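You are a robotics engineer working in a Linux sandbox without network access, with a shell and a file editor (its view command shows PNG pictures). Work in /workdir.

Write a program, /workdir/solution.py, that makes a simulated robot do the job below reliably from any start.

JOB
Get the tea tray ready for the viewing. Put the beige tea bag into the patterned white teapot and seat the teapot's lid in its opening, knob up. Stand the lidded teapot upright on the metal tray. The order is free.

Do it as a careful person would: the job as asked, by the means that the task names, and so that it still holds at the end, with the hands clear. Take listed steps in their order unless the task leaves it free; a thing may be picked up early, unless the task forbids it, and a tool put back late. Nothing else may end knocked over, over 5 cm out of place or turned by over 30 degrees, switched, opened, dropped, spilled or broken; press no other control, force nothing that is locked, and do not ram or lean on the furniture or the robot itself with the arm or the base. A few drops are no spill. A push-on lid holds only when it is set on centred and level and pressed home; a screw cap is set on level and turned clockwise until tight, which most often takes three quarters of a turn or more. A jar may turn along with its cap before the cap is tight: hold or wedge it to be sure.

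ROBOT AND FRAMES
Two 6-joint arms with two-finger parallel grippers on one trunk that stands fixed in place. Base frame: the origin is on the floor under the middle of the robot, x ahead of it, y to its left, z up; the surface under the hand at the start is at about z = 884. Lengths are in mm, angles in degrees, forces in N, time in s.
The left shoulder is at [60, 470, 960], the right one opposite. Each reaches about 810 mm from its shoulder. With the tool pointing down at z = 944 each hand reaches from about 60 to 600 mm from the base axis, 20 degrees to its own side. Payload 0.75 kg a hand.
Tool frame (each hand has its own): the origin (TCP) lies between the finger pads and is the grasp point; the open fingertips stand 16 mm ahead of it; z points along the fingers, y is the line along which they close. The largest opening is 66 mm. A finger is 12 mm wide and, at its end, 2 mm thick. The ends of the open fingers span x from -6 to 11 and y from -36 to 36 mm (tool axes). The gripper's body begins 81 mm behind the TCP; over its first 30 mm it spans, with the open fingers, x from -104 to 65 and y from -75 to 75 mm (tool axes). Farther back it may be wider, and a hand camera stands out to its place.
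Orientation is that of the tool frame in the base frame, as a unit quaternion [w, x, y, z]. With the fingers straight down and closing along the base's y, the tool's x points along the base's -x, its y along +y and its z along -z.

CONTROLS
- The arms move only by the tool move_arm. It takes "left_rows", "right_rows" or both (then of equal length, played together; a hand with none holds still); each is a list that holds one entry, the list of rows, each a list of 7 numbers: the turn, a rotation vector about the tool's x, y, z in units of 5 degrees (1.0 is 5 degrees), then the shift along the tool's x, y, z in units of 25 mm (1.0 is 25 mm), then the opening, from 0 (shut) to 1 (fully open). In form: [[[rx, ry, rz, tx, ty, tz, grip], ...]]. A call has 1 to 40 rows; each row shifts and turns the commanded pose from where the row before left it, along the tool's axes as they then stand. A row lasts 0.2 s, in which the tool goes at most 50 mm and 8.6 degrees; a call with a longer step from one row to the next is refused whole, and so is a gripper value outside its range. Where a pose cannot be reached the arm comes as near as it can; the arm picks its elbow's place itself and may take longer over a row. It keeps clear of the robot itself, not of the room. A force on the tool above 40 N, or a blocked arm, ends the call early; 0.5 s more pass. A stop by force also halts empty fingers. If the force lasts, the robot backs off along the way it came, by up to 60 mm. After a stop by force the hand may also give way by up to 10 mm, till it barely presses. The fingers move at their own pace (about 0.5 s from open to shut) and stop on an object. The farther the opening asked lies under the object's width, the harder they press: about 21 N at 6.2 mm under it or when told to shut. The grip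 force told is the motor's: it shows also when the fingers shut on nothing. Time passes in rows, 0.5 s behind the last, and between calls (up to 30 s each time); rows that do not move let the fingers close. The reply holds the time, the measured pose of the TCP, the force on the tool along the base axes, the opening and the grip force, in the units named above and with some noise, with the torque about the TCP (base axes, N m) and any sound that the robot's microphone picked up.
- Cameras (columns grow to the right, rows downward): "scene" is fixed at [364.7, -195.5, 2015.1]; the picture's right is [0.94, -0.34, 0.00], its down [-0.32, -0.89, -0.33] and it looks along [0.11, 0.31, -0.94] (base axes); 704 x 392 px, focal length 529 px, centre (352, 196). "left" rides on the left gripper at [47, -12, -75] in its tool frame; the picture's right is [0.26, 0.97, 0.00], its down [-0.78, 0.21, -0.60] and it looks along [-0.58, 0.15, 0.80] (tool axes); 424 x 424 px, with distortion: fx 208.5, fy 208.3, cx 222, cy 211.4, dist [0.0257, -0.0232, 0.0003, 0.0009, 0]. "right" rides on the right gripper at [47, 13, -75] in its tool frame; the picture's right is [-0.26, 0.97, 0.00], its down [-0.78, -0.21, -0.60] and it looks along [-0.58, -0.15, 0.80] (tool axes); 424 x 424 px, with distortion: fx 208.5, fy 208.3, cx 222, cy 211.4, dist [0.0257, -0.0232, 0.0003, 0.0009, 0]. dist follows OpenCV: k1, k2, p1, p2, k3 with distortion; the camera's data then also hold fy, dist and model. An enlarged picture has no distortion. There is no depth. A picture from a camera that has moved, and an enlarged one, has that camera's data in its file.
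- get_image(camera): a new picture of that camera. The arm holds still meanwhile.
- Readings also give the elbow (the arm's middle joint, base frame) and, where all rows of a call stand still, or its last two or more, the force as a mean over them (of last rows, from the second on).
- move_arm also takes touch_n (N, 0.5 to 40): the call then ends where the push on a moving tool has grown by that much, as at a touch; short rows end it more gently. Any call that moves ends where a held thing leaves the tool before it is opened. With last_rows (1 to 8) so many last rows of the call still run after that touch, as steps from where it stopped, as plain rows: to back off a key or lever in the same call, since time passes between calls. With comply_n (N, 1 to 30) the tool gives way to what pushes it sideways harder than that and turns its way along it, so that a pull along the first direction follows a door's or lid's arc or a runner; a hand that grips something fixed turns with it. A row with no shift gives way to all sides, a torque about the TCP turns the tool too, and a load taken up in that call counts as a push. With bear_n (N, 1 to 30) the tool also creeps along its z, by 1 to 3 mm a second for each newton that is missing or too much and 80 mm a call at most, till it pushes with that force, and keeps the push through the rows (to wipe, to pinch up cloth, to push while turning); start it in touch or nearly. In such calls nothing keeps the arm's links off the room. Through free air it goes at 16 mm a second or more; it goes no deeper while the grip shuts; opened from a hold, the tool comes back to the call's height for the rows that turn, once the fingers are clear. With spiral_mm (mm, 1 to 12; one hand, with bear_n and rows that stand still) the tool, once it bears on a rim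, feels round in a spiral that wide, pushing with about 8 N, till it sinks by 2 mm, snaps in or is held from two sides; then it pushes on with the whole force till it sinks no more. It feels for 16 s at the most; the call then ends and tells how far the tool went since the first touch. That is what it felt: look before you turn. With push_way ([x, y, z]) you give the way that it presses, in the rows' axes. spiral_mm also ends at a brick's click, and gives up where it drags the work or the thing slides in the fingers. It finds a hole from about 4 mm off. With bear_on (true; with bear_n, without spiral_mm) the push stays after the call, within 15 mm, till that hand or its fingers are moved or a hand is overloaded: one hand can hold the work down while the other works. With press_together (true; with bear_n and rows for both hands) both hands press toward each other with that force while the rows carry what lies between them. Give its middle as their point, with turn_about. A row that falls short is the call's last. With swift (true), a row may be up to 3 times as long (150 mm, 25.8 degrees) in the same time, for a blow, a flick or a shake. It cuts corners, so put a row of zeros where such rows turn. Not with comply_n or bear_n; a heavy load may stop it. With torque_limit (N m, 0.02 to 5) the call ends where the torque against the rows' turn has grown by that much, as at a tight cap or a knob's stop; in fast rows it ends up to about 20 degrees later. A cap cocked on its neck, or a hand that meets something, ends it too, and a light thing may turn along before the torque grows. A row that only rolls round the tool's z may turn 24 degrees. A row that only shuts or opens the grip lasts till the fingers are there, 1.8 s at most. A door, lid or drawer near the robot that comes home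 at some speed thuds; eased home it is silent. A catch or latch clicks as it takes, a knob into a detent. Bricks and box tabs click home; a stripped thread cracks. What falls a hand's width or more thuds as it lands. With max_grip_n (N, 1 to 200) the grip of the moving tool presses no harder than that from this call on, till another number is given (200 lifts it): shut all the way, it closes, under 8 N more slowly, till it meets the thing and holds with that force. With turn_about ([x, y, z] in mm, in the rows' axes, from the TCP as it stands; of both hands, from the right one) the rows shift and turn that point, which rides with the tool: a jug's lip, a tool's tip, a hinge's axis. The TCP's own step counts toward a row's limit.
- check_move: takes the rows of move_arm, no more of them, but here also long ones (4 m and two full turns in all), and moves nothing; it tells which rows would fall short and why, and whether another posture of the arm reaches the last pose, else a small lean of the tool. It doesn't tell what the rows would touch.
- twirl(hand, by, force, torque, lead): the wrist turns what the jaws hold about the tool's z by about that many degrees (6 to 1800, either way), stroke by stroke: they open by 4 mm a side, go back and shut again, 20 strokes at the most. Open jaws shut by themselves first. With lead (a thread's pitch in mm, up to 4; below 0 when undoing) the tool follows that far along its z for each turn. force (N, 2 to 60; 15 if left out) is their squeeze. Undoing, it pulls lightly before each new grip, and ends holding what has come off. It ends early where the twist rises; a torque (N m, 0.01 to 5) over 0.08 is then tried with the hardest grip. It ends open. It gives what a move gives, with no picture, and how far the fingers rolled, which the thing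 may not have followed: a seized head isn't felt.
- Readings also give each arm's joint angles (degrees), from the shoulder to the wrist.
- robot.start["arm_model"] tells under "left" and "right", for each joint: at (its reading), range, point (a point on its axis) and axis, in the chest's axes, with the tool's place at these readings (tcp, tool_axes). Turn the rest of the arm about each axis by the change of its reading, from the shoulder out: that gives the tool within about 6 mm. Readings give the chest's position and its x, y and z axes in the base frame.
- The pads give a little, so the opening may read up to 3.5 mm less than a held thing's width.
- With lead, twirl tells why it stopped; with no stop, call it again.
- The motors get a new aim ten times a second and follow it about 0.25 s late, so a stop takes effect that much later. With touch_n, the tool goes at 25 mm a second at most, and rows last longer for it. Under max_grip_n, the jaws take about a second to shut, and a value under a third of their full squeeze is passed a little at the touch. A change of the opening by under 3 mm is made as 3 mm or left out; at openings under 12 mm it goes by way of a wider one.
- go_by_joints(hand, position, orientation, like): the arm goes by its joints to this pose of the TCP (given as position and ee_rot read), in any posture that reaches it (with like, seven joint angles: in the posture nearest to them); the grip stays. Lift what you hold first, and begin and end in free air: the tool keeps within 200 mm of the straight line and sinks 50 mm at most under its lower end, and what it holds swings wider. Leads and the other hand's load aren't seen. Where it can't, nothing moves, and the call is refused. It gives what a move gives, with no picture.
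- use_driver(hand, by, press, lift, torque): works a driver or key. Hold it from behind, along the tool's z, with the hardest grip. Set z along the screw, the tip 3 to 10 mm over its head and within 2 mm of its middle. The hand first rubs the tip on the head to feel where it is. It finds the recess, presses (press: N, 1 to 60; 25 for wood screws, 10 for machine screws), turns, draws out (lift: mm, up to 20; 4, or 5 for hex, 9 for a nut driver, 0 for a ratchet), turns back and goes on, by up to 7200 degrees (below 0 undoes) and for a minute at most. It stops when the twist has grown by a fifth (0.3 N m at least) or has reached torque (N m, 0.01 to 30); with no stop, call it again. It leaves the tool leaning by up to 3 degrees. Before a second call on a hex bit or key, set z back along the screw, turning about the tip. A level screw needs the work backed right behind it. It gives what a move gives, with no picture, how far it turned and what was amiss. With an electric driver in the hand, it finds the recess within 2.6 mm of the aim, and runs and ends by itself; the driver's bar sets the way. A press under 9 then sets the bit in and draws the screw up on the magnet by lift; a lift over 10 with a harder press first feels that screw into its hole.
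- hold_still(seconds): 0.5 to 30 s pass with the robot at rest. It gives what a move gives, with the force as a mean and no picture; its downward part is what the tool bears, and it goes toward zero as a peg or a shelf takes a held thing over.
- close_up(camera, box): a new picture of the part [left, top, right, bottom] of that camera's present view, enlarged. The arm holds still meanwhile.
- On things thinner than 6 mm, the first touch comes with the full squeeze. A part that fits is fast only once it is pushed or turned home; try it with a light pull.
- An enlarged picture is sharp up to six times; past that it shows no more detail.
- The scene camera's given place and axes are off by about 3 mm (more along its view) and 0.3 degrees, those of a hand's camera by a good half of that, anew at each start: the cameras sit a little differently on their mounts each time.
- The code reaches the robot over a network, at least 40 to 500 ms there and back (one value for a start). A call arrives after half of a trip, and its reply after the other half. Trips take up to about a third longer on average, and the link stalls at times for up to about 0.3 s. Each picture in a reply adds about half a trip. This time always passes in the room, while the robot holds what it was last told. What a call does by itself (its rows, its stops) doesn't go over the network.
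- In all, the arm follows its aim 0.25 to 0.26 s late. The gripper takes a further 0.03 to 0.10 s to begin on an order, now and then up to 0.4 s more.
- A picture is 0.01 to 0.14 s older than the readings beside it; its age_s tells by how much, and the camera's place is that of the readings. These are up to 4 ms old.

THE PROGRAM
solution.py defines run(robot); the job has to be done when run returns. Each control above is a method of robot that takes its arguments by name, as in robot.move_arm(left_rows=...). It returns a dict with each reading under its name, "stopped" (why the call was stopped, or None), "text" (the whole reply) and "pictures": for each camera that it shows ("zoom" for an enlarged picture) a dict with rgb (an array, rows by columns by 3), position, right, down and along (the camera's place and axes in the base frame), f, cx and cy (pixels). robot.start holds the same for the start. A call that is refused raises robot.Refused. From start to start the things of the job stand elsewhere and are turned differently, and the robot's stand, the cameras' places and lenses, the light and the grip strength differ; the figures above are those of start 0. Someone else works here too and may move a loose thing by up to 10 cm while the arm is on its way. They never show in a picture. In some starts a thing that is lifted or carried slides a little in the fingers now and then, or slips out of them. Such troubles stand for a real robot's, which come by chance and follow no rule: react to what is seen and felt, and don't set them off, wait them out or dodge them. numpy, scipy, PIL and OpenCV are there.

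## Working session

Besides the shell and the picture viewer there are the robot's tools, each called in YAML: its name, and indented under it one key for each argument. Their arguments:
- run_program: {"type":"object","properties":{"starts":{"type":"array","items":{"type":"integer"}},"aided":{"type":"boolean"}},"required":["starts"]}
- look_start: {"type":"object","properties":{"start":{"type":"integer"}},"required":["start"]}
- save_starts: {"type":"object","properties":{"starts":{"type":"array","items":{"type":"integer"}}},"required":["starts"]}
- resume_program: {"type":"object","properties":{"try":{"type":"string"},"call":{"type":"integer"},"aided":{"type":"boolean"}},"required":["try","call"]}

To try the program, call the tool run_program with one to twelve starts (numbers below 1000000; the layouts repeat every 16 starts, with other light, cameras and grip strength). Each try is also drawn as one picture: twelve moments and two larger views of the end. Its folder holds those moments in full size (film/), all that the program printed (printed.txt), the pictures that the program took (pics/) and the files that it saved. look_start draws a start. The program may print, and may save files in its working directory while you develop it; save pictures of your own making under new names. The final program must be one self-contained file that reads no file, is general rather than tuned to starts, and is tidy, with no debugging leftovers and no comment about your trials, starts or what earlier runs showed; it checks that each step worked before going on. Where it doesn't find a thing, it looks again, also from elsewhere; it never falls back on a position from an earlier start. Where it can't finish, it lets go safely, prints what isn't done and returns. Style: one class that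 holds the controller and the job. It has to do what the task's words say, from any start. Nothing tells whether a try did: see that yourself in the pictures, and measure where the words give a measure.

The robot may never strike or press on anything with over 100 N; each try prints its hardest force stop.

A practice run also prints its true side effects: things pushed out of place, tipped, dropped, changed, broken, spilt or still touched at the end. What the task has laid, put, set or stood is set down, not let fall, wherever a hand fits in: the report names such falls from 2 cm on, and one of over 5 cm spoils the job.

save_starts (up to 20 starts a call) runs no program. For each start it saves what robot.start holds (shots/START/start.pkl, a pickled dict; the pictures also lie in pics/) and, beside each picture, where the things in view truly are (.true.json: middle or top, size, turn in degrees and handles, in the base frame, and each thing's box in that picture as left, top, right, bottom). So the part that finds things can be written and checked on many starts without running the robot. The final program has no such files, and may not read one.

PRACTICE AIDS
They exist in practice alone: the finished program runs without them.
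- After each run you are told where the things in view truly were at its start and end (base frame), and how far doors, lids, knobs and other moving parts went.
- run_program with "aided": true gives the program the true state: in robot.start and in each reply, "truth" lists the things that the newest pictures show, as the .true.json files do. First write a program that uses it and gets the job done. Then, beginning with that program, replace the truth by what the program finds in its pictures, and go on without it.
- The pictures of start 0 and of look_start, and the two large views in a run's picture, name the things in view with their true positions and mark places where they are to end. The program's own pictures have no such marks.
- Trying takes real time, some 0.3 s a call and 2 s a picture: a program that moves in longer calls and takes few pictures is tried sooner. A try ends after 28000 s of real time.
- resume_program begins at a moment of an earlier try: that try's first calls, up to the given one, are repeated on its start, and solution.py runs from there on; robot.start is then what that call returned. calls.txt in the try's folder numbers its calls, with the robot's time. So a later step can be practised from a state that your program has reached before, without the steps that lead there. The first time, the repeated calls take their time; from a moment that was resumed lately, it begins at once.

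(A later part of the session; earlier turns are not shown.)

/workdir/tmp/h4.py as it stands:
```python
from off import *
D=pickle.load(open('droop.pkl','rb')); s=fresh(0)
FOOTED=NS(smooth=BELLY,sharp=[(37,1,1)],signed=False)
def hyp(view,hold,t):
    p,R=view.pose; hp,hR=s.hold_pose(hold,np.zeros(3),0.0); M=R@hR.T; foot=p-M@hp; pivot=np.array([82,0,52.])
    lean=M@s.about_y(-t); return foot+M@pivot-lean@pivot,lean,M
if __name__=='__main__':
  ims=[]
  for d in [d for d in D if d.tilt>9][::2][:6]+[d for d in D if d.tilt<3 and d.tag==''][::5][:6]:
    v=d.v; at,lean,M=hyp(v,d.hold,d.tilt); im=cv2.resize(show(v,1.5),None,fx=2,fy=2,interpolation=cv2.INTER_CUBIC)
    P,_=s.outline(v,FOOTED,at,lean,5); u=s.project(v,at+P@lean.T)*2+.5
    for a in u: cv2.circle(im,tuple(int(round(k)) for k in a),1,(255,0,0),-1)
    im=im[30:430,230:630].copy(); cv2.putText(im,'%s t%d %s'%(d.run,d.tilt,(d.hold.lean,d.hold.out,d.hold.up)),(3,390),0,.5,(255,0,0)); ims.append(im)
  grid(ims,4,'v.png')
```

```bash
cd /workdir && sed -n 290,330p job.py; cat sight.py
```

```text
        self.settle(hand, self.lid.at + KNOB_HEIGHT * UP - R @ PAD, R, 0.7, 10)
        self.grip(hand, 0)
        self.require(self.holds_lid(hand), "the lid's knob is not in the fingers")
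        p, R = self.true_pose(hand)
        self.load = SimpleNamespace(name="lid", hand=hand, base=PAD - KNOB_HEIGHT * R[2], level=R)
        self.pot.lidded = False
        self.line(hand, p + 20 * UP, R, 8)

    def see_held_lid(self, view):
        """Finds how the lid now hangs in the fingers."""
        p, R = view.pose
        lean = R @ self.load.level.T
        knob = p + R @ self.load.base + KNOB_HEIGHT * lean[:, 2]
        leans = [self.turn(swung * R[:, 1]) @ lean for swung in (0, -8, 8, -16, 16)]
        fit = max((self.fit(view, LID, knob - KNOB_HEIGHT * lean[:, 2], lean, 0.2, 0.1, (10, 5, 2, 2)) for lean in leans),
                  key=lambda fit: fit.share)
        if fit.share > 0.33:
            self.load.base = R.T @ (fit.at - p)
            if fit.lean[:, 2] @ lean[:, 2] < math.cos(math.radians(3)):
                self.load.level = fit.lean.T @ R

    def level_at(self, hand, places):
        """The attitudes, facing away from the shoulder, in which the load is level at these places."""
        facing = self.heading(self.load.level[:, 1]) - 90
        return self.about_z(self.heading(places - self.shoulder(hand)) - facing) @ self.load.level

    def pot_shows_under_lid(self, hand):
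        view = self.close_up(hand)
        points, outward = self.outline(view, POT_BODY, self.pot.at)
        shifts = self.lattice(4, 1.0).reshape(-1, 3)
        return self.agreement(view, self.grain(view, 1.0), self.pot.at + points, outward, shifts).max() > 0.17

    def lid_sits_level(self, hand):
        """Whether the lid shows on the pot, and with no gap beside it from either of two places."""
        views = []
        for ahead in (0, -30):
            self.look_at(hand, self.pot.at + (LID_SEAT + KNOB_HEIGHT) * UP, 32, ahead=ahead)
            views.append(self.view(hand, self.pot.at + POT_HEIGHT * UP, 85))
        there = max(self.pinpoint(view, LID, self.pot.at + LID_SEAT * UP, 8).score for view in views) > 0.25
        return there and not any(self.lid_gapes(view, self.pot.at) for view in views)


    # ---- pictures

    @staticmethod
    def as_view(picture, camera):
        axes = np.array([picture["right"], picture["down"], picture["along"]], float).T
        rgb = np.ascontiguousarray(picture["rgb"], np.uint8)
        return SimpleNamespace(camera=camera, eye=np.array(picture["position"], float), f=picture["f"],
                               axes=Rotation.from_matrix(axes).as_matrix(), rgb=rgb.astype(np.float32),
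                               centre=np.array([picture["cx"], picture["cy"]]) - 0.5,
                               grey=cv2.cvtColor(rgb, cv2.COLOR_RGB2GRAY).astype(np.float32))

    def view(self, camera, point=None, reach=None):
        """A new picture, enlarged to show reach mm all round the point if one is given."""
        whole = self.as_view(self.robot.start["pictures"][camera], camera)
        size = np.array(whole.grey.shape[::-1])
        box = np.r_[0, 0, size]
        if camera in SIDES:
            whole.joints = self.joints(camera)
            self.place_view(whole)
        if point is not None:
            half = size / 2 * np.clip(2 * reach * whole.f / np.linalg.norm(point - whole.eye) / size[1], 1 / 6, 1)
            middle = np.clip(self.project(whole, point), half, size - half)
            box = np.r_[middle - half, middle + half].round()
        return self.close_up(camera, box)

    def close_up(self, camera, box=HAND_VIEW):
        view = self.as_view(self.call("close_up", camera=camera, box=[int(v) for v in box])["pictures"]["zoom"], camera)
        view.free = self.free_of_fingers(view)
        if camera in SIDES:
            R = view.axes @ self.mount[camera].axes.T
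            view.joints = self.inverse(camera, view.eye - R @ self.mount[camera].eye, R)
            self.place_view(view)
        return view

    @staticmethod
    def free_of_fingers(view):
        """A map that is 0 on and beside the black fingers, which unlike shadows reach into a hand's picture from its edge."""
        dark = np.pad((view.grey < 0.25 * np.percentile(view.grey, 90)) & (view.camera in SIDES), 1, constant_values=True)
        patches = cv2.connectedComponents(np.uint8(dark))[1]
        return cv2.erode(np.float32(patches != patches[0, 0])[1:-1, 1:-1], np.ones((5, 5)))

    def place_view(self, view):
        mount = self.mount[view.camera]
        view.pose = p, R = self.true_pose(view.camera, view.joints)
        view.eye, view.axes = p + R @ (mount.eye + mount.shift), R @ mount.axes

    @staticmethod
    def project(view, points):
        d = (points - view.eye) @ view.axes
        return d[..., :2] / np.maximum(d[..., 2:], 1e-3) * view.f + view.centre

    @staticmethod
    def sample(image, pixels):
        """The image at these pixels; NaN outside of it."""
        flat = np.clip(pixels, -9, 9999).astype(np.float32).reshape(-1, pixels.shape[-2], 2)
        values = cv2.remap(image, flat[..., 0], flat[..., 1], cv2.INTER_LINEAR, borderValue=(math.nan,) * 4)
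        return values.reshape(pixels.shape[:-1] + image.shape[2:])

    @staticmethod
    def lattice(reach, step):
        steps = step * np.arange(-round(reach / step), round(reach / step) + 1)
        return np.stack(np.meshgrid(steps, steps, [0.0]), axis=-1)[:, :, 0]

    # ---- outlines in pictures

    def outline(self, view, shape, at, lean=np.eye(3), gap=3.0):
        """The edges of a turned shape as the view sees them: points and outward ways, in the shape's own axes."""
        eye = lean.T @ (view.eye - at)
        rings = np.array(shape.smooth + shape.sharp)
        points, ways = [], []
        for i, (radius, height, bead) in enumerate(rings):
            count = max(int(2 * np.pi * (radius + bead) / gap), 24)
            spoke = self.way(np.arange(count) * 360 / count)
            ring = radius * spoke + height * UP
            outward = self.unit(np.cross(np.cross(UP, spoke), eye - ring))
            ring += bead * outward
            support = np.c_[np.linalg.norm(outward[:, :2], axis=1), outward[:, 2], np.ones(count)] @ rings.T
            hiding = (rings[:, 0] > 10) & ((rings[:, 1] > height) | (i < len(shape.smooth)))
            seen = ~np.any(support[:, hiding] > support[:, [i]] + 0.15, axis=1)
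            points.append(ring[seen])
            ways.append(outward[seen])
        return np.vstack(points), np.vstack(ways)

    def tray_outline(self, yaw):
        quarter = self.way(np.array([0] * 8 + [22, 45, 68] + [90] * 12))
        points = TRAY_CORNER * quarter + np.r_[TRAY_SIZE - TRAY_CORNER, 0.6 * TRAY_RIM]
        points[:8, 1] *= (np.arange(8) + 0.5) / 8
        points[11:, 0] *= (np.arange(12) + 0.5) / 12
        mirrors = np.array([[x, y, 1] for x in (-1, 1) for y in (-1, 1)])[:, None]
        return [(part * mirrors).reshape(-1, 3) @ self.about_z(yaw).T for part in (points, quarter)]

    def across(self, view, points, outward):
        """Pixels of an outline's points and their outward ways in the picture."""
        at = self.project(view, points)
        return at, self.unit(self.project(view, points + 0.1 * outward) - at)

    @staticmethod
    def grain(view, blur, signed=False, faint=0.4):
        """The way of every brightness slope that is more than faint, as a complex number; squared unless signed."""
        grey = cv2.GaussianBlur(view.grey, (0, 0), 0.8)
        slope = (cv2.Sobel(grey, -1, 1, 0) + 1j * cv2.Sobel(grey, -1, 0, 1)) / 8
        field = (slope / np.hypot(np.abs(slope), 2 * np.median(np.abs(slope)) + faint)) ** (2 - signed)
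        field *= 1 if signed else view.free
        return cv2.GaussianBlur(np.dstack([field.real, field.imag]).astype(np.float32), (0, 0), max(blur, 0.3))

    def agreement(self, view, grain, points, outward, shifts=np.zeros((1, 3)), signed=False):
        """How well the grain runs along an outline, for each of its shifts: about 0 by chance, 1 at best."""
        normal = (self.across(view, points, outward)[1] @ [1, 1j]) ** (2 - signed)
        field = np.nan_to_num(self.sample(grain, self.project(view, points + shifts[:, None])))
        return (field[..., 0] @ normal.real + field[..., 1] @ normal.imag) / len(points)

    def seek(self, view, shape, near, reach, step, plane=np.eye(3)):
        """Places for an upright shape within reach of a point, as (score, place) with the best first."""
        grain = self.grain(view, 0.4 * step * view.f / np.linalg.norm(near - view.eye), shape.signed)
        cell = self.lattice(min(7 * step, reach), step).reshape(-1, 3) @ plane.T
        found = []
        for middle in near + self.lattice(reach, 15 * step + 0.1).reshape(-1, 3) @ plane.T:
            if np.isfinite(self.sample(view.grey, self.project(view, middle + cell[:, None] + 40 * UP))).any():
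                points, outward = self.outline(view, shape, middle, gap=5.0)
                score = self.agreement(view, grain, middle + points, outward, cell, shape.signed)
                found.append((score.max(), middle + cell[score.argmax()]))
        found.sort(key=lambda pair: -pair[0])
        return [(score, at) for i, (score, at) in enumerate(found[:40])
                if all(np.linalg.norm(at - other) > 30 for _, other in found[:i])]

    def edges(self, view, points, outward, reach, signed):
        """Seeks the strongest edge across each point; if signed, one that is brighter on its outer side."""
        at, normal = self.across(view, points, outward)
        along = normal[:, ::-1] * [-1, 1]
        steps = np.arange(-reach - 2, reach + 2.01, 0.5)
        rays = at[:, None] + steps[:, None] * normal[:, None]
        profile = np.mean([self.sample(view.grey, rays + k * along[:, None]) for k in range(-2, 3)], axis=0)
        slope = np.nan_to_num(2 * gaussian_filter1d(profile, 2.0, axis=1, order=1, mode="nearest"))
        slope = slope if signed else np.abs(slope)
        best = slope[:, 4:-4].argmax(axis=1) + 4
        before, peak, after = (slope[np.arange(len(best)), best + k] for k in (-1, 0, 1))
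        offset = steps[best] + 0.5 * np.clip(0.5 * (before - after) / np.minimum(before - 2 * peak + after, -1e-6), -1, 1)
        free = self.sample(view.free, rays[:, 3:-3]).min(axis=1) > (-1 if signed else 0.5)
        return at + offset[:, None] * normal, normal, free & (peak > 0.6)

    def fit_outline(self, view, outline, firmness, signed, reaches):
        """Fits outline(x) -> (points, outward ways) to the picture's edges. Gives x and the share that agrees."""
        x = np.zeros(len(firmness))
        for reach in reaches:
            found, normal, used = self.edges(view, *outline(x), reach, signed)

            def gaps(x):
                return np.sum((self.project(view, outline(x)[0]) - found) * normal, axis=1)

            def misfit(x):
                gap = gaps(x)[used]
                return np.r_[0.4 * np.sign(gap) * np.sqrt(np.log1p((gap / 0.4) ** 2)), x * firmness]

            x = least_squares(misfit, x, max_nfev=20).x
        return x, np.mean(used & (np.abs(gaps(x)) < 0.7))

    def fit(self, view, shape, at, lean=np.eye(3), rise=0.05, tilt=0.05, reaches=(6, 4, 2, 2)):
        """Fits a turned shape; rise and tilt hold its height and lean back. It tilts about its first sharp ring."""
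        points, outward = self.outline(view, shape, at, lean, 2.0)
        pivot = shape.sharp[0][1] * UP

        def pose(x):
            R = self.turn([x[3], x[4], 0]) @ lean
            return at + x[:3] + (lean - R) @ pivot, R

        def placed(x):
            p, R = pose(x)
            return p + points @ R.T, outward @ R.T

        x, share = self.fit_outline(view, placed, np.array([1e-3, 1e-3, rise, tilt, tilt]), shape.signed, reaches)
        p, R = pose(x)
        score = self.agreement(view, self.grain(view, 0.8, shape.signed), *placed(x), signed=shape.signed)[0]
        return SimpleNamespace(at=p, lean=R, top=p + R @ pivot, share=share, score=score)

    def pinpoint(self, view, shape, near, reach):
        """The best fit of an upright shape within reach of a point; a hand's distance from it is sought, too."""
        if view.camera == "scene":
            for span, step in ((reach, 3.0), (5, 1.0)):
                near = (self.seek(view, shape, near, span, step) or [(0, near)])[0][1]
            return self.fit(view, shape, near, rise=3.0, tilt=3.0)
        ray = self.unit(view.eye - near - shape.sharp[0][1] * UP)
        across = self.unit(np.cross(ray, view.axes[:, 1]))
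        plane = np.c_[across, np.cross(ray, across), ray]
        starts = [at for nearer in np.linspace(-1, 1, 9) * min(reach, 24)
                  for _, rough in self.seek(view, shape, near + nearer * ray, reach, 3.0, plane)[:1]
                  for _, at in self.seek(view, shape, rough, 7, 1.0, plane)]
        best = max((self.fit(view, shape, at) for at in starts + [near]), key=lambda fit: fit.share + fit.score)
        return max(best, self.fit(view, shape, best.at, best.lean), key=lambda fit: fit.share + fit.score)

    def find_mount(self, view):
        """Finds how the camera truly sits on the hand from the outline of the open fingertips."""
        points, edge, outward = [], [], []
        for side in (-1, 1):
            for back in range(2, 26, 2):
                points.append([-1.5 - 0.33 * back, side * (33 + 0.085 * back), 15.2 - back])
                edge.append([0.33, -0.085 * side, 1])
                outward.append([-1, 0, 0])
            for x in range(7):
                points.append([0.5 + x, side * 33, 15.2])
                edge.append([1, 0, 0])
                outward.append([0, 0, 1])
        mount = self.mount[view.camera]
        own = SimpleNamespace(**{**vars(view), "eye": mount.eye, "axes": mount.axes})
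        across = self.unit(np.cross(edge, points - mount.eye))
        across *= np.sign(np.sum(across * outward, axis=1, keepdims=True))
        shift, share = self.fit_outline(own, lambda x: (points - x, across), np.full(3, 1e-3), True, (14, 8, 3, 3))
        if share > 0.8 and np.linalg.norm(shift) < 12:
            mount.shift = shift
            self.place_view(view)
```

```bash
cd /workdir && cat things.py dev.py main.py build.sh; cat tmp/rep.py tmp/sm.py tmp/v.py tmp/ld.py tmp/off.py tmp/d5.py tmp/r1.py
```

```text
    # ---- things in pictures

    def beyond_tray(self, points, tray=None):
        """How far points lie beyond the tray's flat, along its length and its width."""
        tray = tray or self.tray
        return np.abs((points[..., :2] - tray.at[:2]) @ self.about_z(tray.yaw)[:2, :2]) - TRAY_FLAT

    def at_a_cup(self, points):
        return np.any([np.linalg.norm((points - cup)[..., :2], axis=-1) < 75 for cup in self.tray.cups], axis=0)

    def on_bare_counter(self, points):
        off_pot = np.linalg.norm((points - self.pot.at)[..., :2], axis=-1) > 45
        return off_pot & (self.beyond_tray(points).max(axis=-1) > 25)

    def floor_under(self, point):
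        return COUNTER_Z + TRAY_FLOOR * (self.beyond_tray(point).max() < 0)

    def is_white(self, view, point):
        grey = self.sample(view.grey, self.project(view, point + self.lattice(18, 3.0)))
        return bool(np.percentile(np.nan_to_num(grey), 20) > 0.55 * np.percentile(view.grey, 80))

    @staticmethod
    def peaks(score, places, least, apart):
        """A map's peaks as (score, place), with the best first."""
        found = (score > least) & (score == cv2.dilate(score, np.ones((apart, apart))))
        return sorted(zip(score[found], places[found]), key=lambda pair: -pair[0])

    def around(self, image, radius):
        """Twelve copies of a map, shifted so that each shows one of the neighbours at that radius."""
        spokes = (radius * self.way(np.arange(0, 360, 30))[:, :2]).round().astype(int)
        return np.array([np.roll(image, spoke, (0, 1)) for spoke in spokes])

    def spout_holes(self, view, near, reach):
        """The places under black dots with a bright lip, as the spout's mouth is."""
        places = near + self.lattice(reach + 7, 1.0)
        pixels = self.project(view, places + POT_HEIGHT * UP)
        grey = np.nan_to_num(self.sample(cv2.GaussianBlur(view.grey, (0, 0), 0.6), pixels))
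        lip = np.sort(np.max([self.around(grey, radius) for radius in (3.2, 4.6, 6)], axis=0), axis=0)[1]
        depth = (lip - 2 * cv2.blur(grey, (3, 3))) / np.percentile(view.grey, 80)
        return [at for _, at in self.peaks(depth[7:-7, 7:-7], places[7:-7, 7:-7], 0.25, 15)]

    def seek_pot(self, view, near, reach):
        found = self.seek(view, OPEN_POT, near, reach, 4.0)[:2]
        return self.seek(view, LIDDED_POT, near, reach, 3.0)[:3] + found if self.bag_in else found

    def measure_pot(self, view, near):
        """The open or lidded pot near a point, as a body at the right distance from a spout's mouth, or None."""
        holes = self.spout_holes(view, near, 110 + SPOUT_OUT)[:8]
        places = np.reshape(np.reshape(holes, (-1, 1, 3)) + SPOUT_OUT * self.way(np.arange(360.0)), (-1, 3))
        for shape, least in ((OPEN_POT, 0.8), (LIDDED_POT, 0.22)) if holes else ():
            grain = self.grain(view, 1.5 * view.f / np.linalg.norm(near - view.eye), shape.signed)
            points, outward = self.outline(view, shape, near)
            score = self.agreement(view, grain, near + points, outward, places - near, shape.signed)
            best = np.argmax(score - 0.4 * self.at_a_cup(places))
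            hole, at = holes[best // 360], places[best]
            fit = self.pinpoint(view, shape, np.r_[at[:2], self.floor_under(at)], 4)
            lidded = self.is_white(view, fit.top)
            if (fit.score > least and lidded == (shape is LIDDED_POT)
                    and abs(np.linalg.norm((fit.at - hole)[:2]) - SPOUT_OUT) < 7):
                at = np.r_[fit.at[:2], self.floor_under(at)]
                return SimpleNamespace(at=at, yaw=self.heading(at - hole), lidded=lidded,
                                       shut=lidded and not self.lid_gapes(view, at))
        return None

    def lid_gapes(self, view, at):
        """Whether a dark crescent of the mouth shows beside the lid of a pot that stands here."""
        spokes = self.way(np.arange(0, 360, 5.0))[:, None] * np.arange(24, 37, 0.4)[:, None]
        grey = self.sample(view.grey, self.project(view, at + POT_HEIGHT * UP + spokes))
        banks = np.minimum(grey[:, :8].max(axis=1), grey[:, -12:].max(axis=1))
        return np.sum((banks > 0.5 * np.median(np.nan_to_num(grey))) & (grey.min(axis=1) < 0.5 * banks)) > 5

    def seek_lid(self, view, near, reach):
        return [(score, at) for score, at in self.seek(view, LID, near, reach, 3.0) if self.on_bare_counter(at)]

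    def measure_lid(self, view, near):
        fit = self.pinpoint(view, LID, np.r_[near[:2], COUNTER_Z], 20)
        if fit.score > 0.38 and self.is_white(view, fit.top) and self.on_bare_counter(fit.at):
            return SimpleNamespace(at=np.r_[fit.at[:2], COUNTER_Z])
        return None

    @staticmethod
    def yellowness(rgb):
        return (rgb[..., 0] - rgb[..., 2]) / (rgb.sum(axis=-1) + 60)

    def seek_bag(self, view, near, reach):
        """Places of bag-sized patches that are yellower than all round them, as (score, place) with the best first."""
        places = near + self.lattice(reach + 45, 3.0)
        rgb = self.sample(view.rgb, self.project(view, places + 8 * UP))
        lit = np.nan_to_num(rgb.max(axis=-1)) > 0.3 * np.percentile(view.grey, 90)
        yellow = cv2.blur(np.where(lit, self.yellowness(rgb), np.median(self.yellowness(view.rgb))), (7, 7))
        score = yellow - np.sort(self.around(yellow, 14), axis=0)[-2]
        return self.peaks(np.where(self.on_bare_counter(places), score, 0), places, 0.008, 21)

    def measure_bag(self, view, near):
        """The place and heading of a bag that lies at about this point, or None."""
        rgb = self.sample(view.rgb, self.project(view, near + self.lattice(50, 1.0) + 8 * UP))
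        lit = np.nan_to_num(rgb.max(axis=-1)) > 0.3 * np.percentile(view.grey, 90)
        if lit[42:59, 42:59].mean() < 0.7:
            return None
        ground = np.percentile(self.yellowness(rgb[lit]), 35)
        yellow = cv2.GaussianBlur(np.where(lit, self.yellowness(rgb) - ground, 0), (0, 0), 1.0)
        level = np.median(yellow[42:59, 42:59])
        patches = cv2.connectedComponents(cv2.morphologyEx(np.uint8(yellow > 0.6 * level), cv2.MORPH_OPEN, np.ones((7, 7))))[1]
        if not (0.035 < level < 0.3 and patches[50, 50]):
            return None
        patch, grey = np.uint8(patches == patches[50, 50]), np.nan_to_num(rgb.mean(axis=-1))
        round_it = cv2.dilate(patch, np.ones((21, 21))) > cv2.dilate(patch, np.ones((9, 9)))
        (x, y), sides, yaw = cv2.minAreaRect(cv2.findNonZero(patch))
        if min(sides) > 16 and 26 < max(sides) < 62 and np.mean(grey[round_it] > np.median(grey[patch > 0])) > 0.7:
            return SimpleNamespace(at=near + [x - 50, y - 50, 0], yaw=yaw)
        return None

    def yellow_at(self, view, point, radius):
        """The yellowness of the pixels within that radius of a point."""
        rows, columns = np.indices(view.grey.shape)
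        x, y = self.project(view, point)
        inside = np.hypot(columns - x, rows - y) < radius * view.f / np.linalg.norm(point - view.eye)
        return cv2.GaussianBlur(self.yellowness(view.rgb), (0, 0), 1.0)[inside]

    def match_tray(self, view, near, reach, step, yaws):
        """The best score, place and heading for the tray's rim."""
        grain = self.grain(view, max(0.5 * step, 4) * view.f / np.linalg.norm(near - view.eye), faint=8.0)
        shifts = self.lattice(reach, step).reshape(-1, 3)
        best = -1, near, 0
        for yaw in yaws:
            points, outward = self.tray_outline(yaw)
            score = self.agreement(view, grain, near + points, outward, shifts)
            if score.max() > best[0]:
                best = score.max(), near + shifts[score.argmax()], yaw
        return best

    def seek_tray(self, view, near, reach):
        return [self.match_tray(view, near, min(reach, 420), 10.0, range(0, 180, 5))[:2]]

    def measure_tray(self, view, near):
        """The tray at about this point, with the cups on it as columns of (place, radius, top), or None."""
        _, at, yaw = self.match_tray(view, near, 30, 6.0, range(0, 180, 3))
        score, at, yaw = self.match_tray(view, at, 9, 1.0, yaw + np.arange(-3, 3.1, 0.5))
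        if score < 0.24:
            return None
        tray, top = SimpleNamespace(at=at, yaw=yaw, cups=[], columns=[]), COUNTER_Z + TRAY_FLOOR + CUP_HEIGHT
        others = [self.pot.at] if self.pot else []
        for score, cup in self.seek(view, CUP, at + TRAY_FLOOR * UP, 210, 2.0):
            apart = all(np.linalg.norm(cup - other) > 70 for other in others + tray.cups)
            if score > 0.5 and apart and self.beyond_tray(cup, tray).max() < 10:
                tray.cups.append(cup)
                tray.columns += [(cup, 44, top)] + [(handle, 11, top - 6) for handle in self.cup_handles(view, cup)]
        return tray

    def cup_handles(self, view, at):
        """Where a cup's handle may be: two edges run out from the cup there for a handle's length, and no farther."""
        grain = self.grain(view, 0.7, faint=1.0)
        turns = self.about_z(np.arange(0, 360, 3))

        def edges(outs):
            points = np.array([[out, side, 48] for out in outs for side in (-6, 6)])
            return np.array([self.agreement(view, grain, at + points @ R.T, np.tile(R[:, 1], (len(points), 1)))[0]
                             for R in turns])

        score = edges(range(48, 63, 2)) - np.maximum(maximum_filter1d(edges(range(76, 100, 4)), 5, mode="wrap"), 0)
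        likely = (score > 0.7 * score.max()) & (score == maximum_filter1d(score, 9, mode="wrap"))
        return at + 58 * turns[likely, :, 0]

import pickle,traceback,time
np.set_printoptions(precision=1,suppress=True,linewidth=200)
import builtins
SAID=[]
def print(*a): SAID.append(' '.join(map(str,a)))
class Dev(TeaTray):
    def __init__(s,robot):
        s.log=[('start',robot.start)]; s.T={}; s.stack=[]; s.notes=[]; s.fits=[]; s.errs=[]
        s.eat(robot.start)
        super().__init__(robot)
    def eat(s,o):
        for t in o.get('truth',[]) or []:
            if t['name']!='teacup': s.T.setdefault(t['name'],{}).update(t)
    def call(s,control,**a):
        o=super().call(control,**a); s.eat(o)
        s.log.append(('pic' if o.get('pictures') else 'move',dict(o,tag='/'.join(s.stack[-2:]),cam=a.get('camera'),args=a,belief=s.belief.copy(),shift={h:m.shift for h,m in s.mount.items()},T=pickle.loads(pickle.dumps(s.T)))))
        if o.get('stopped'): s.note('   STOP',o['stopped'][11:75],'q2',[round(s.joints(h)[2]) for h in SIDES])
        return o
    def note(s,*a): s.notes.append(' '.join(str(x) for x in ('#%d'%(len(s.log)-1),)+a).replace('. ',' ').replace('.]',']'))
    def save(s):
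        pickle.dump(s.log,open('log.pkl','wb')); pickle.dump(s.errs,open('errs.pkl','wb')); open('notes.txt','w').write('\n'.join(s.notes)+'\n')
    def require(s,c,t):
        if not c: s.note('!!',t)
        TeaTray.require(c,t)
    def tr(s):
        if 'teapot' not in s.T: return ''
        b,p,l=s.T.get('tea bag',{}),s.T['teapot'],s.T.get('teapot lid',{})
        return 'T bag %s pot %s %s t%s lid %s t%s'%tuple(np.array(x) for x in(b.get('centre'),p['centre'],p['yaw'],p['tilt'],l.get('centre'),l.get('tilt')))
    def pinpoint(s,*a):
        f=super().pinpoint(*a); s.fits.append(f); return f
    def fs(s): f=s.fits[-1]; return '%.2f/%.2f t%.0f'%(f.score,f.share,np.degrees(np.arccos(min(f.lean[2,2],1))))
    def touch_down(s,h,d,*a):
        z=s.true_pose(h)[0][2]; n=len(s.log); r=super().touch_down(h,d,*a)
        s.note('touch',r,'sunk %.1f n %d'%(z-s.true_pose(h)[0][2],len(s.log)-n),'over %.1f'%(s.true_pose(h)[0][2]-d),'fz %.0f'%s.reading[h+'_force'][2],'q2 %.0f'%s.joints(h)[2]); return r
    def line(s,h,p,*a,**k):
        super().line(h,p,*a,**k); s.errs.append(('/'.join(s.stack[-1:]),s.true_pose(h)[0]-p,s.joints(h)[2]))
    def learn(s,*a):
        r=super().learn(*a)
        if s.surprise>20: s.note('surprise',a[0],round(s.surprise))
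        return r
def wrap(name,show):
    base=getattr(Dev,name)
    def f(s,*a,**k):
        s.stack.append(name); at=s.pot.at.copy() if s.pot else None
        try: r=base(s,*a,**k)
        finally: s.stack.pop()
        t=show(s,a,r,at)
        if t is not None: s.note(name,t)
        return r
    setattr(Dev,name,f)
W=lambda s,h:'w%.1f f%.0f q2 %.0f lean %.0f'%(s.reading[h+'_grip_width'],s.reading[h+'_grip_force'],s.joints(h)[2],np.degrees(np.arccos(-s.true_pose(h)[1][2,2])))
def carried(s,a,r,at):
    s.close_up(s.load.hand,[0,0,424,424]); return W(s,s.load.hand)+' '+s.tr()
for n,sh in dict(
  survey=lambda s,a,r,at:'pot %s %.0f lidded %d (%s) tray %s %.0f cols %d inset %.0f %s'%(s.pot.at,s.pot.yaw,s.pot.lidded+s.pot.shut,s.fs(),s.tray.at[:2],s.tray.yaw,len(s.tray.columns),s.inset(s.pot.at),s.tr()),
  find=lambda s,a,r,at:None if a[1].__name__ in('seek_tray','seek_pot') and r and not getattr(r,'by_hand',0) else '%s %s %s'%(a[1].__name__,r and r.at,getattr(r,'by_hand','')),
  measure_lid=lambda s,a,r,at:s.fs(),
  measure_pot=lambda s,a,r,at:None if r else 'NONE '+(s.fs() if s.fits else ''),
  see_pot=lambda s,a,r,at:'%s %s %s d%s'%(a[0][0],bool(r),s.fs(),s.pot.at-at),
  calibrate=lambda s,a,r,at:'%s %s'%(a[0],s.mount[a[0]].shift),
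  pick_up_bag=lambda s,a,r,at:a[0]+' '+W(s,a[0]),
  holds_bag=lambda s,a,r,at:None if r else 'False',
  bag_shows_inside=lambda s,a,r,at:'%s %s'%(r,s.tr()),
  pick_up_lid=lambda s,a,r,at:a[0]+' '+W(s,a[0])+' '+s.fs()+' %s'%s.lid.at,
  see_held_lid=lambda s,a,r,at:'%s'%(s.load.level@(s.load.base-PAD)+28*UP),
  pot_shows_under_lid=lambda s,a,r,at:'%s %s'%(r,W(s,a[0])),
  lid_sits_level=lambda s,a,r,at:'%s %s'%(r,s.fs()),
  plan_pot=lambda s,a,r,at:'%s side %d lean %d cost %d %s -> %s n%d maxlift %.0f'%(r.hand,r.hold.side,r.hold.lean,r.cost,r.way[0].round(),r.way[-1].round(),len(r.way),r.way[:,2].max()-885),
  take_hold_of_pot=lambda s,a,r,at:W(s,a[0]),
  carry_pot=carried,
  set_pot_down=lambda s,a,r,at:None, lay_down_load=lambda s,a,r,at:'done', spout_is_gone=lambda s,a,r,at:r or None, tray_has_moved=lambda s,a,r,at:r or None,
  ).items(): wrap(n,sh)
def run(robot):
    s=Dev(robot)
    try: s.work()
    except Exception: s.note(traceback.format_exc()); builtins.print('CRASH',traceback.format_exc()[-250:])
    finally: s.notes+=['#0 said '+x for x in SAID if 'stopped' in x]; s.save(); builtins.print(SAID[-1][:8],sum(x.startswith('Trouble') for x in SAID),'troubles')


def run(robot):
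    TeaTray(robot).work()
if [ "$1" = final ]; then cat core.py sight.py things.py job.py main.py > solution.py; else cat core.py sight.py things.py job.py dev.py > solution.py; fi
python3 -c "import ast;ast.parse(open('solution.py').read())"; wc -l solution.py
def rep(f,a,b,n=1):
    f='/workdir/'+f; s=open(f).read(); assert s.count(a)>=1,(f,a); assert n!=1 or s.count(a)==1,(f,a,s.count(a)); open(f,'w').write(s.replace(a,b))
def between(f,a,b,new):
    f='/workdir/'+f; s=open(f).read(); assert s.count(a)==1,(f,a,s.count(a)); i=s.index(a); j=s.index(b,i+1) if b else len(s); open(f,'w').write(s[:i]+new+s[j:])
import sys,re,os,glob
pre=sys.argv[1]
for r in sorted(glob.glob(f'/workdir/runs/{pre}_*'),key=lambda r:int(r.split('start')[-1])):
    if not os.path.exists(r+'/notes.txt'): continue
    print('==',os.path.basename(r))
    last=''
    for l in open(r+'/notes.txt').read().split('\n'):
        w=l.split()
        if len(w)<2: continue
        k=w[1]
        if k=='survey': last=l; continue
        if k=='see_pot':
            d=[float(x) for x in re.search(r'd\[(.*)\]',l).group(1).split()]
            sc,sh=[float(x) for x in w[4].split('/')]
            if w[3]=='True' and max(map(abs,d))<2.5 and sh>0.55: continue
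        if k in('calibrate',): continue
        if k=='find' and 'None' not in l and 'True' not in l: continue
        if k=='measure_lid' and float(w[2].split('/')[0])>0.5: continue
        if k=='see_held_lid':
            d=[float(x) for x in re.search(r'\[(.*)\]',l).group(1).split()]
            if max(map(abs,d))<2.5: continue
        if k=='bag_shows_inside' and w[2]=='True': continue
        if k=='pot_shows_under_lid' and w[2]=='True': continue
        if k=='lid_sits_level' and w[2]=='True': continue
        if k=='touch' and w[2]=='True' and abs(float(w[8]))<5: continue
        if k=='pick_up_bag': continue
        if k=='pick_up_lid' and float(w[9].split('/')[1])>.55: continue
        if k=='take_hold_of_pot' and 5<float(w[2][1:])<7.5: continue
        if k=='plan_pot': l=re.sub(r'lean|cost|maxlift|side','',l)
        if k=='carry_pot' and max(int(x) for x in re.findall(r' t(\d+)',l)or[0])<4: continue
        if k=='carry_pot': l=re.sub(r'T bag \[.*?\]','',l)
        print(re.sub(r' +',' ',l)[:170])
    print(re.sub(r' +',' ',last)[:200])
import sys
from off import *
# usage: v.py run idx,idx,... [size] [gamma]
run=sys.argv[1]; L=pickle.load(open(f'/workdir/runs/{run}/log.pkl','rb'))
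S=int(sys.argv[3]) if len(sys.argv)>3 else 330; g=float(sys.argv[4]) if len(sys.argv)>4 else 1
ims=[]
for i in sys.argv[2].split(','):
    if ':' in i:
        r,i=i.split(':'); L=pickle.load(open(f'/workdir/runs/{r}/log.pkl','rb'))
    i=int(i)
    while L[i][0]!='pic': i-=1
    im=list(L[i][1]['pictures'].values())[0]['rgb']
    h,w=im.shape[:2]
    if w>h: im=im[:,(w-h)//2:(w+h)//2]
    im=cv2.resize((255*(im/255.)**g).astype(np.uint8),(S,S),interpolation=cv2.INTER_AREA)
    cv2.putText(im,'%d %s'%(i,L[i][1]['tag'][-22:]),(3,14),0,.45,(255,0,0),1); ims.append(im)
grid(ims,min(4,len(ims)),'/workdir/tmp/v.png')
import pickle,cv2,numpy as np,glob
np.set_printoptions(precision=3,suppress=True,linewidth=160)
def pics(run):
    L=pickle.load(open(f'/workdir/runs/{run}/log.pkl','rb'))
    out=[]
    for k,o in L:
        if k!='pic': last=o
        if k=='pic':
            o={**last,**o}
            p=dict(list(o['pictures'].values())[0]); p.update(tag=o['tag'],cam=o['cam'],o=o); out.append(p)
    return L,out
def grid(ims,n,path,size=None):
    if size: ims=[cv2.resize(i,size,interpolation=cv2.INTER_AREA) for i in ims]
    while len(ims)%n: ims=ims+[ims[0]*0]
    cv2.imwrite(path,np.vstack([np.hstack(ims[i:i+n]) for i in range(0,len(ims),n)])[...,::-1])
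import sys; sys.path.insert(0,'/workdir')
from ld import *
import os,json,time,types
from types import SimpleNamespace as NS
core=types.ModuleType('core'); sys.modules['core']=core
exec(''.join(open('/workdir/'+f).read() for f in os.environ.get('PARTS','core.py sight.py things.py job.py').split() if os.path.exists('/workdir/'+f)),core.__dict__)
from core import *
def ctrl(L): return core.TeaTray(NS(start=L[0][1]))
def hview(s,p):
    o=p['o']; h=p['cam']; s.belief=o['belief'].copy(); s.reading.update(o)
    for k in o['shift']: s.mount[k].shift=o['shift'][k]
    v=s.as_view(p,h)
    if hasattr(s,'free_of_fingers'): v.free=s.free_of_fingers(v)
    if h!='scene':
        R=v.axes@s.mount[h].axes.T; v.joints=s.inverse(h,v.eye-R@s.mount[h].eye,R); s.place_view(v)
    return v
def plane(s,v,c,u,w,r0,r1,z0,z1,res=.2,gam=1):
    a,b=np.meshgrid(np.arange(r0,r1,res),np.arange(z1,z0,-res))
    uv=s.project(v,c+a[...,None]*u+b[...,None]*w).astype(np.float32); im=cv2.remap(v.rgb,uv[...,0],uv[...,1],cv2.INTER_CUBIC).clip(0,255)
    return (255*(im/255.)**gam).astype(np.uint8)
def show(v,g=2): return (255*(v.rgb/255.)**g).astype(np.uint8).copy()
def dots(s,v,im,P,col=(255,0,0),r=0):
    for u in s.project(v,np.reshape(P,(-1,3))): cv2.circle(im,tuple(int(round(k)) for k in u.clip(-99,9999)),r,col,-1 if r<2 else 1)
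def way(a): return np.array([np.cos(np.radians(a)),np.sin(np.radians(a)),0])
def truth(T):
    yaw=T['teapot']['yaw']; o=NS(pot=np.r_[T['teapot']['centre'][:2],T['teapot']['centre'][2]-47]+2.8*way(yaw),yaw=yaw)
    if 'tea tray' in T:
        o.tray_yaw=ty=T['tea tray']['yaw']; o.tray=np.array(T['tea tray']['top']); o.cups=[o.tray+x*way(ty)+y*way(ty+90) for x,y in((-145,-80),(30,-85))]
    if 'teapot lid' in T: o.lid=np.array(T['teapot lid']['centre'])-[0,0,16]
    if 'tea bag' in T: o.bag=np.r_[T['tea bag']['centre'][:2],885]
    return o
def layout(i):
    T={}
    for k in (i,i%16,i%16+16):
      for f in glob.glob(f'/workdir/shots/{k}/pics/*.true.json'):
        for t in json.load(open(f))['things']: T.setdefault(t['name'],t)
    return truth(T)
def fresh(i=0): return core.TeaTray(NS(start=pickle.load(open(f'/workdir/shots/{i}/start.pkl','rb'))))
def runs(*pre): return [r for r in sorted(os.listdir('/workdir/runs')) if r.startswith(pre) and os.path.exists(f'/workdir/runs/{r}/log.pkl')]
from ds import *
for r,i,s,vt,vp,t in surveys('014','015','016'):
    s.pot=NS(at=t.pot); s.tray=s.measure_tray(vt,np.r_[t.tray[:2],885]); 
    F=[]; pp=s.pinpoint; s.pinpoint=lambda *a:F.append(pp(*a)) or F[-1]
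    p=s.measure_pot(vp,t.pot)
    bad=p is None or len(s.tray.cups)!=2 or np.linalg.norm(p.at-t.pot)>16 or abs((p.yaw-t.yaw+180)%360-180)>3 or p.lidded!=t.lidded
    if bad or t.lidded and F[-1].score<.5: print(r,i,len(s.tray.cups),p and (p.at-t.pot,round((p.yaw-t.yaw+180)%360-180),p.lidded),'%.2f/%.2f'%(F[-1].score,F[-1].share))
from off import *
for i in range(16):
    s=fresh(i); T=layout(i); s.calibrated=set(SIDES)
    s.tray=NS(at=np.r_[T.tray[:2],885],yaw=T.tray_yaw,columns=[c for k in T.cups for c in((k,44,951),(k+58*way(T.tray_yaw),11,945))])
    s.pot=NS(at=T.pot,yaw=T.yaw,lidded=False); s.lid=NS(at=T.lid); s.bag=NS(at=T.bag,yaw=0); s.ground=[T.pot,T.lid,T.bag,s.tray.at]
    o=''
    def ln(c,R): k=np.unravel_index(c.argmin(),c.shape); return '%4d(%d,%d)'%(min(c.min(),9999),k[0]*7.5-90,k[1]*3)
    for h in SIDES: o+=' %s bag %s %s lid %s %s'%(h[0],ln(*s.bag_stances(h)),ln(*s.mouth_stances(h)),ln(*s.knob_stances(h)),ln(*s.seat_stances(h)))
    s.pot.lidded=True; t=time.time()
    for _ in range(3):
        p=s.plan_pot(); e=p.way[-1]; o+=' | %s%d/%d c%d L%d'%(p.hand[0],p.hold.side,p.hold.lean,p.cost,p.way[:,2].max()-885)
        s.pot.at,s.pot.yaw=np.r_[e[:2],885],e[3]
        if s.inset(s.pot.at)>0: o+=' in%d rm%d'%(s.inset(s.pot.at),s.room(s.pot.at+4*UP,s.pot.yaw)[0]); break
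    print(i,o.replace('9999(-90,0)','-'))
```

```bash
cd /workdir; cat exp2.py; cat tmp/h6.py; ls runs | tr '\n' ' '; cat tmp/p1.py tmp/p2.py
```

```text
class Exp(Dev):
    def work(s):
        s.bag_in=True
        s.let_go(); s.survey()
        for h in SIDES:
            if np.linalg.norm(s.pot.at-s.shoulder(h))<760: 
                try: s.calibrate(h)
                except RuntimeError: s.calibrate(h)
        for _ in range(3):
            try:
                if not s.lid_seated: s.put_lid_on()
            except RuntimeError as e: print('Trouble',e)
            s.let_go(); s.survey()
        h=s.plan_pot().hand; home=s.pot.at.copy()
        for lean,out,up in [(40,55,43),(50,55,43),(50,55,38),(50,55,48),(50,61,43),(50,49,43),(50,55,33),(57,55,43)]:
            hold=SimpleNamespace(**{**vars(BRACED),'out':out,'up':up,'lean':lean})
            try:
                s.let_go(); s.survey(); c0=np.array(s.T['teapot']['centre']); s.take_hold_of_pot(h,hold); w0=s.reading[h+'_grip_width']
                s.stack.append('shut'); s.close_up(h,[0,0,424,424]); s.stack.pop(); c1=np.array(s.T['teapot']['centre']); t0=s.T['teapot']['tilt']
                p,R=s.hold_pose(hold,s.pot.at,s.pot.yaw); e=s.true_pose(h)[0]-p; s.settle(h,p+46*UP,R,3,8); w1=s.reading[h+'_grip_width']
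                s.stack.append('up'); s.close_up(h,[0,0,424,424]); s.stack.pop(); t1=s.T['teapot']['tilt']; z1=s.T['teapot']['centre'][2]-932
                for k in (1,-1,1,0): s.line(h,*s.hold_pose(hold,home+46*UP+40*abs(k)*s.way(s.pot.yaw+40*k),s.pot.yaw+15*k),20)
                s.close_up(h,[0,0,424,424])
                s.note('EXP',lean,out,up,'w',w0,w1,s.reading[h+'_grip_width'],'pushed %.0f t%d'%((c0-c1)@s.way(s.pot.yaw),t0),'tilt',t1,s.T['teapot']['tilt'],'rose',z1,'err',e)
                p,R=s.hold_pose(hold,home,s.pot.yaw)
                s.line(h,p+14*UP,R,5); s.touch_down(h,p[2]); s.grip(h,36); s.load=None; s.back_off(h,60,12); s.grip(h,66)
            except RuntimeError as e: print('Trouble',e)
        print('End')
Dev=Exp
from h4 import *
import itertools
def crisp(v,hp,blur,faint):
    w=NS(**vars(v)); w.grey=v.grey-cv2.GaussianBlur(v.grey,(0,0),hp)
    return s.grain(w,blur,faint=faint)
def mask(v,hold):
    at,lean,M=hyp(v,hold,0)
    P=np.array([[r*np.cos(a),r*np.sin(a),z] for r,z,b in BELLY for r in [r+b+2] for a in np.arange(0,6.3,.2)])
    m=np.zeros(v.grey.shape,np.uint8); cv2.fillConvexPoly(m,cv2.convexHull(s.project(v,at+P@lean.T).round().astype(np.int32)),1)
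    tip=s.project(v,v.pose[0]+v.pose[1]@FINGERTIP); m[int(tip[1])+10:]=0
    return m
E=[d for d in D if d.run[:3] in('019','021')]
for d in E:
    if d.tag=='shut': d.m=mask(d.v,d.hold)
R=16
for hp,blur,faint,thr,hor in itertools.product((1.0,1.5),(0.8,1.3),(0.1,.4),(.35,.5),(0,1)):
    rows=[]
    for d in E:
        g=crisp(d.v,hp,blur,faint)
        if d.tag=='shut':
            n=np.linalg.norm(g,axis=2); T=g*(d.m*(n>thr)*((g[...,0]<0) if hor else 1))[...,None].astype(np.float32); T=np.ascontiguousarray(T[R:-R,R:-R],np.float32); continue
        c=cv2.matchTemplate(np.ascontiguousarray(g,np.float32),T,cv2.TM_CCORR)/np.sum(T*T)
        rows.append((d.tilt,c.max()))
    a=np.array(rows); lv=np.sort(a[a[:,0]<=6,1]); bad=np.sort(a[a[:,0]>=20,1])[::-1]
    print(hp,blur,faint,thr,hor,'level',lv[:3].round(2),'%.2f'%np.median(lv),'bad',bad[:3].round(2),'ratio %.2f'%(lv[0]/bad[0]))
004_start0 004_start11 004_start13 004_start14 004_start2 004_start3 004_start7 004_start8 010_start4 011_start11 011_start13 011_start19 011_start2 011_start25 011_start7 012_start1 012_start16 012_start18 012_start20 012_start22 012_start23 012_start28 012_start30 012_start31 012_start33 012_start35 012_start5 013_start1 013_start3 013_start4 014_start1 014_start4 015_start0 015_start2 015_start3 015_start5 015_start6 015_start7 016_start0 016_start14 016_start2 016_start6 016_start8 016_start9 017_start14 017_start3 017_start5 017_start8 018_start10 018_start11 018_start12 018_start13 018_start15 018_start2 018_start6 018_start8 019_start1 019_start12 019_start15 019_start5 020_start0 020_start10 020_start12 020_start13 020_start14 020_start2 020_start6 020_start9 021_start0 021_start12 021_start14 021_start6 from off import *
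L,P=pics('020_start2'); s=ctrl(L)
s.belief=L[-1][1]['belief']; s.calibrated=set(SIDES)
T=layout(2)
s.tray=NS(at=np.r_[686,214,885.],yaw=88,columns=[c for k in T.cups for c in((k,44,951),(k+58*way(T.tray_yaw),11,945))])
s.pot=NS(at=np.array([449.9,-7.1,885]),yaw=77,lidded=True); s.ground=[s.pot.at,s.tray.at,np.array([446,-172,885.]),np.array([415,429,885.])]
print(s.belief.round(1))
for h in SIDES:
    for hold in (BRACED,*PINCHES):
        p,R=s.hold_pose(hold,s.pot.at,s.pot.yaw)
        back=p-45*R[:,2]
        print(h,hold.side,hold.lean,hold.roll,s.taking_cost(h,hold,s.pot.at,s.pot.yaw),[s.joints_for(h,q,R).round() for q in (p,back+50*UP)])
try: print(s.plan_pot())
except Exception as e: print(e)
from off import *
for i in range(16):
    s=fresh(i); T=layout(i)
    if i==2: s.belief=pics('020_start2')[0][-1][1]['belief']
    s.tray=NS(at=np.r_[T.tray[:2],885],yaw=T.tray_yaw,columns=[c for k in T.cups for c in((k,44,951),(k+58*way(T.tray_yaw),11,945))])
    xs=np.arange(450,850,5.); ys=np.arange(-200,500,5.); yaw=np.arange(0,360,5.)
    at=np.stack(np.meshgrid(xs,ys,[885.],indexing='ij'),-1)
    room=s.room(at+4*UP,yaw)[0]; ins=s.inset(at)+0*room
    o='%2d tray %s %4.0f'%(i,T.tray[:2],T.tray_yaw)
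    for h in SIDES:
        p,R=s.hold_pose(BRACED,at+LOW_LIFT*UP,yaw); st=s.strain(h,p,R)
        e=s.belief[s.slot[h]]; q=s.inverse(h,p-e[8:11],R)-e[:6]
        c=s.squeeze(room)+s.squeeze(ins)+st; k=np.unravel_index(c.argmin(),c.shape)
        o+=' | %s n%5d'%(h[0],(c<NEVER).sum()/18)
        if c.min()<NEVER: o+=' best %4.0f at %.0f %.0f %.0f rm %.0f in %.0f q2 %.0f'%(c.min(),xs[k[0]],ys[k[1]],yaw[k[2]],room[k],ins[k],q[k][2])
    print(o)
```

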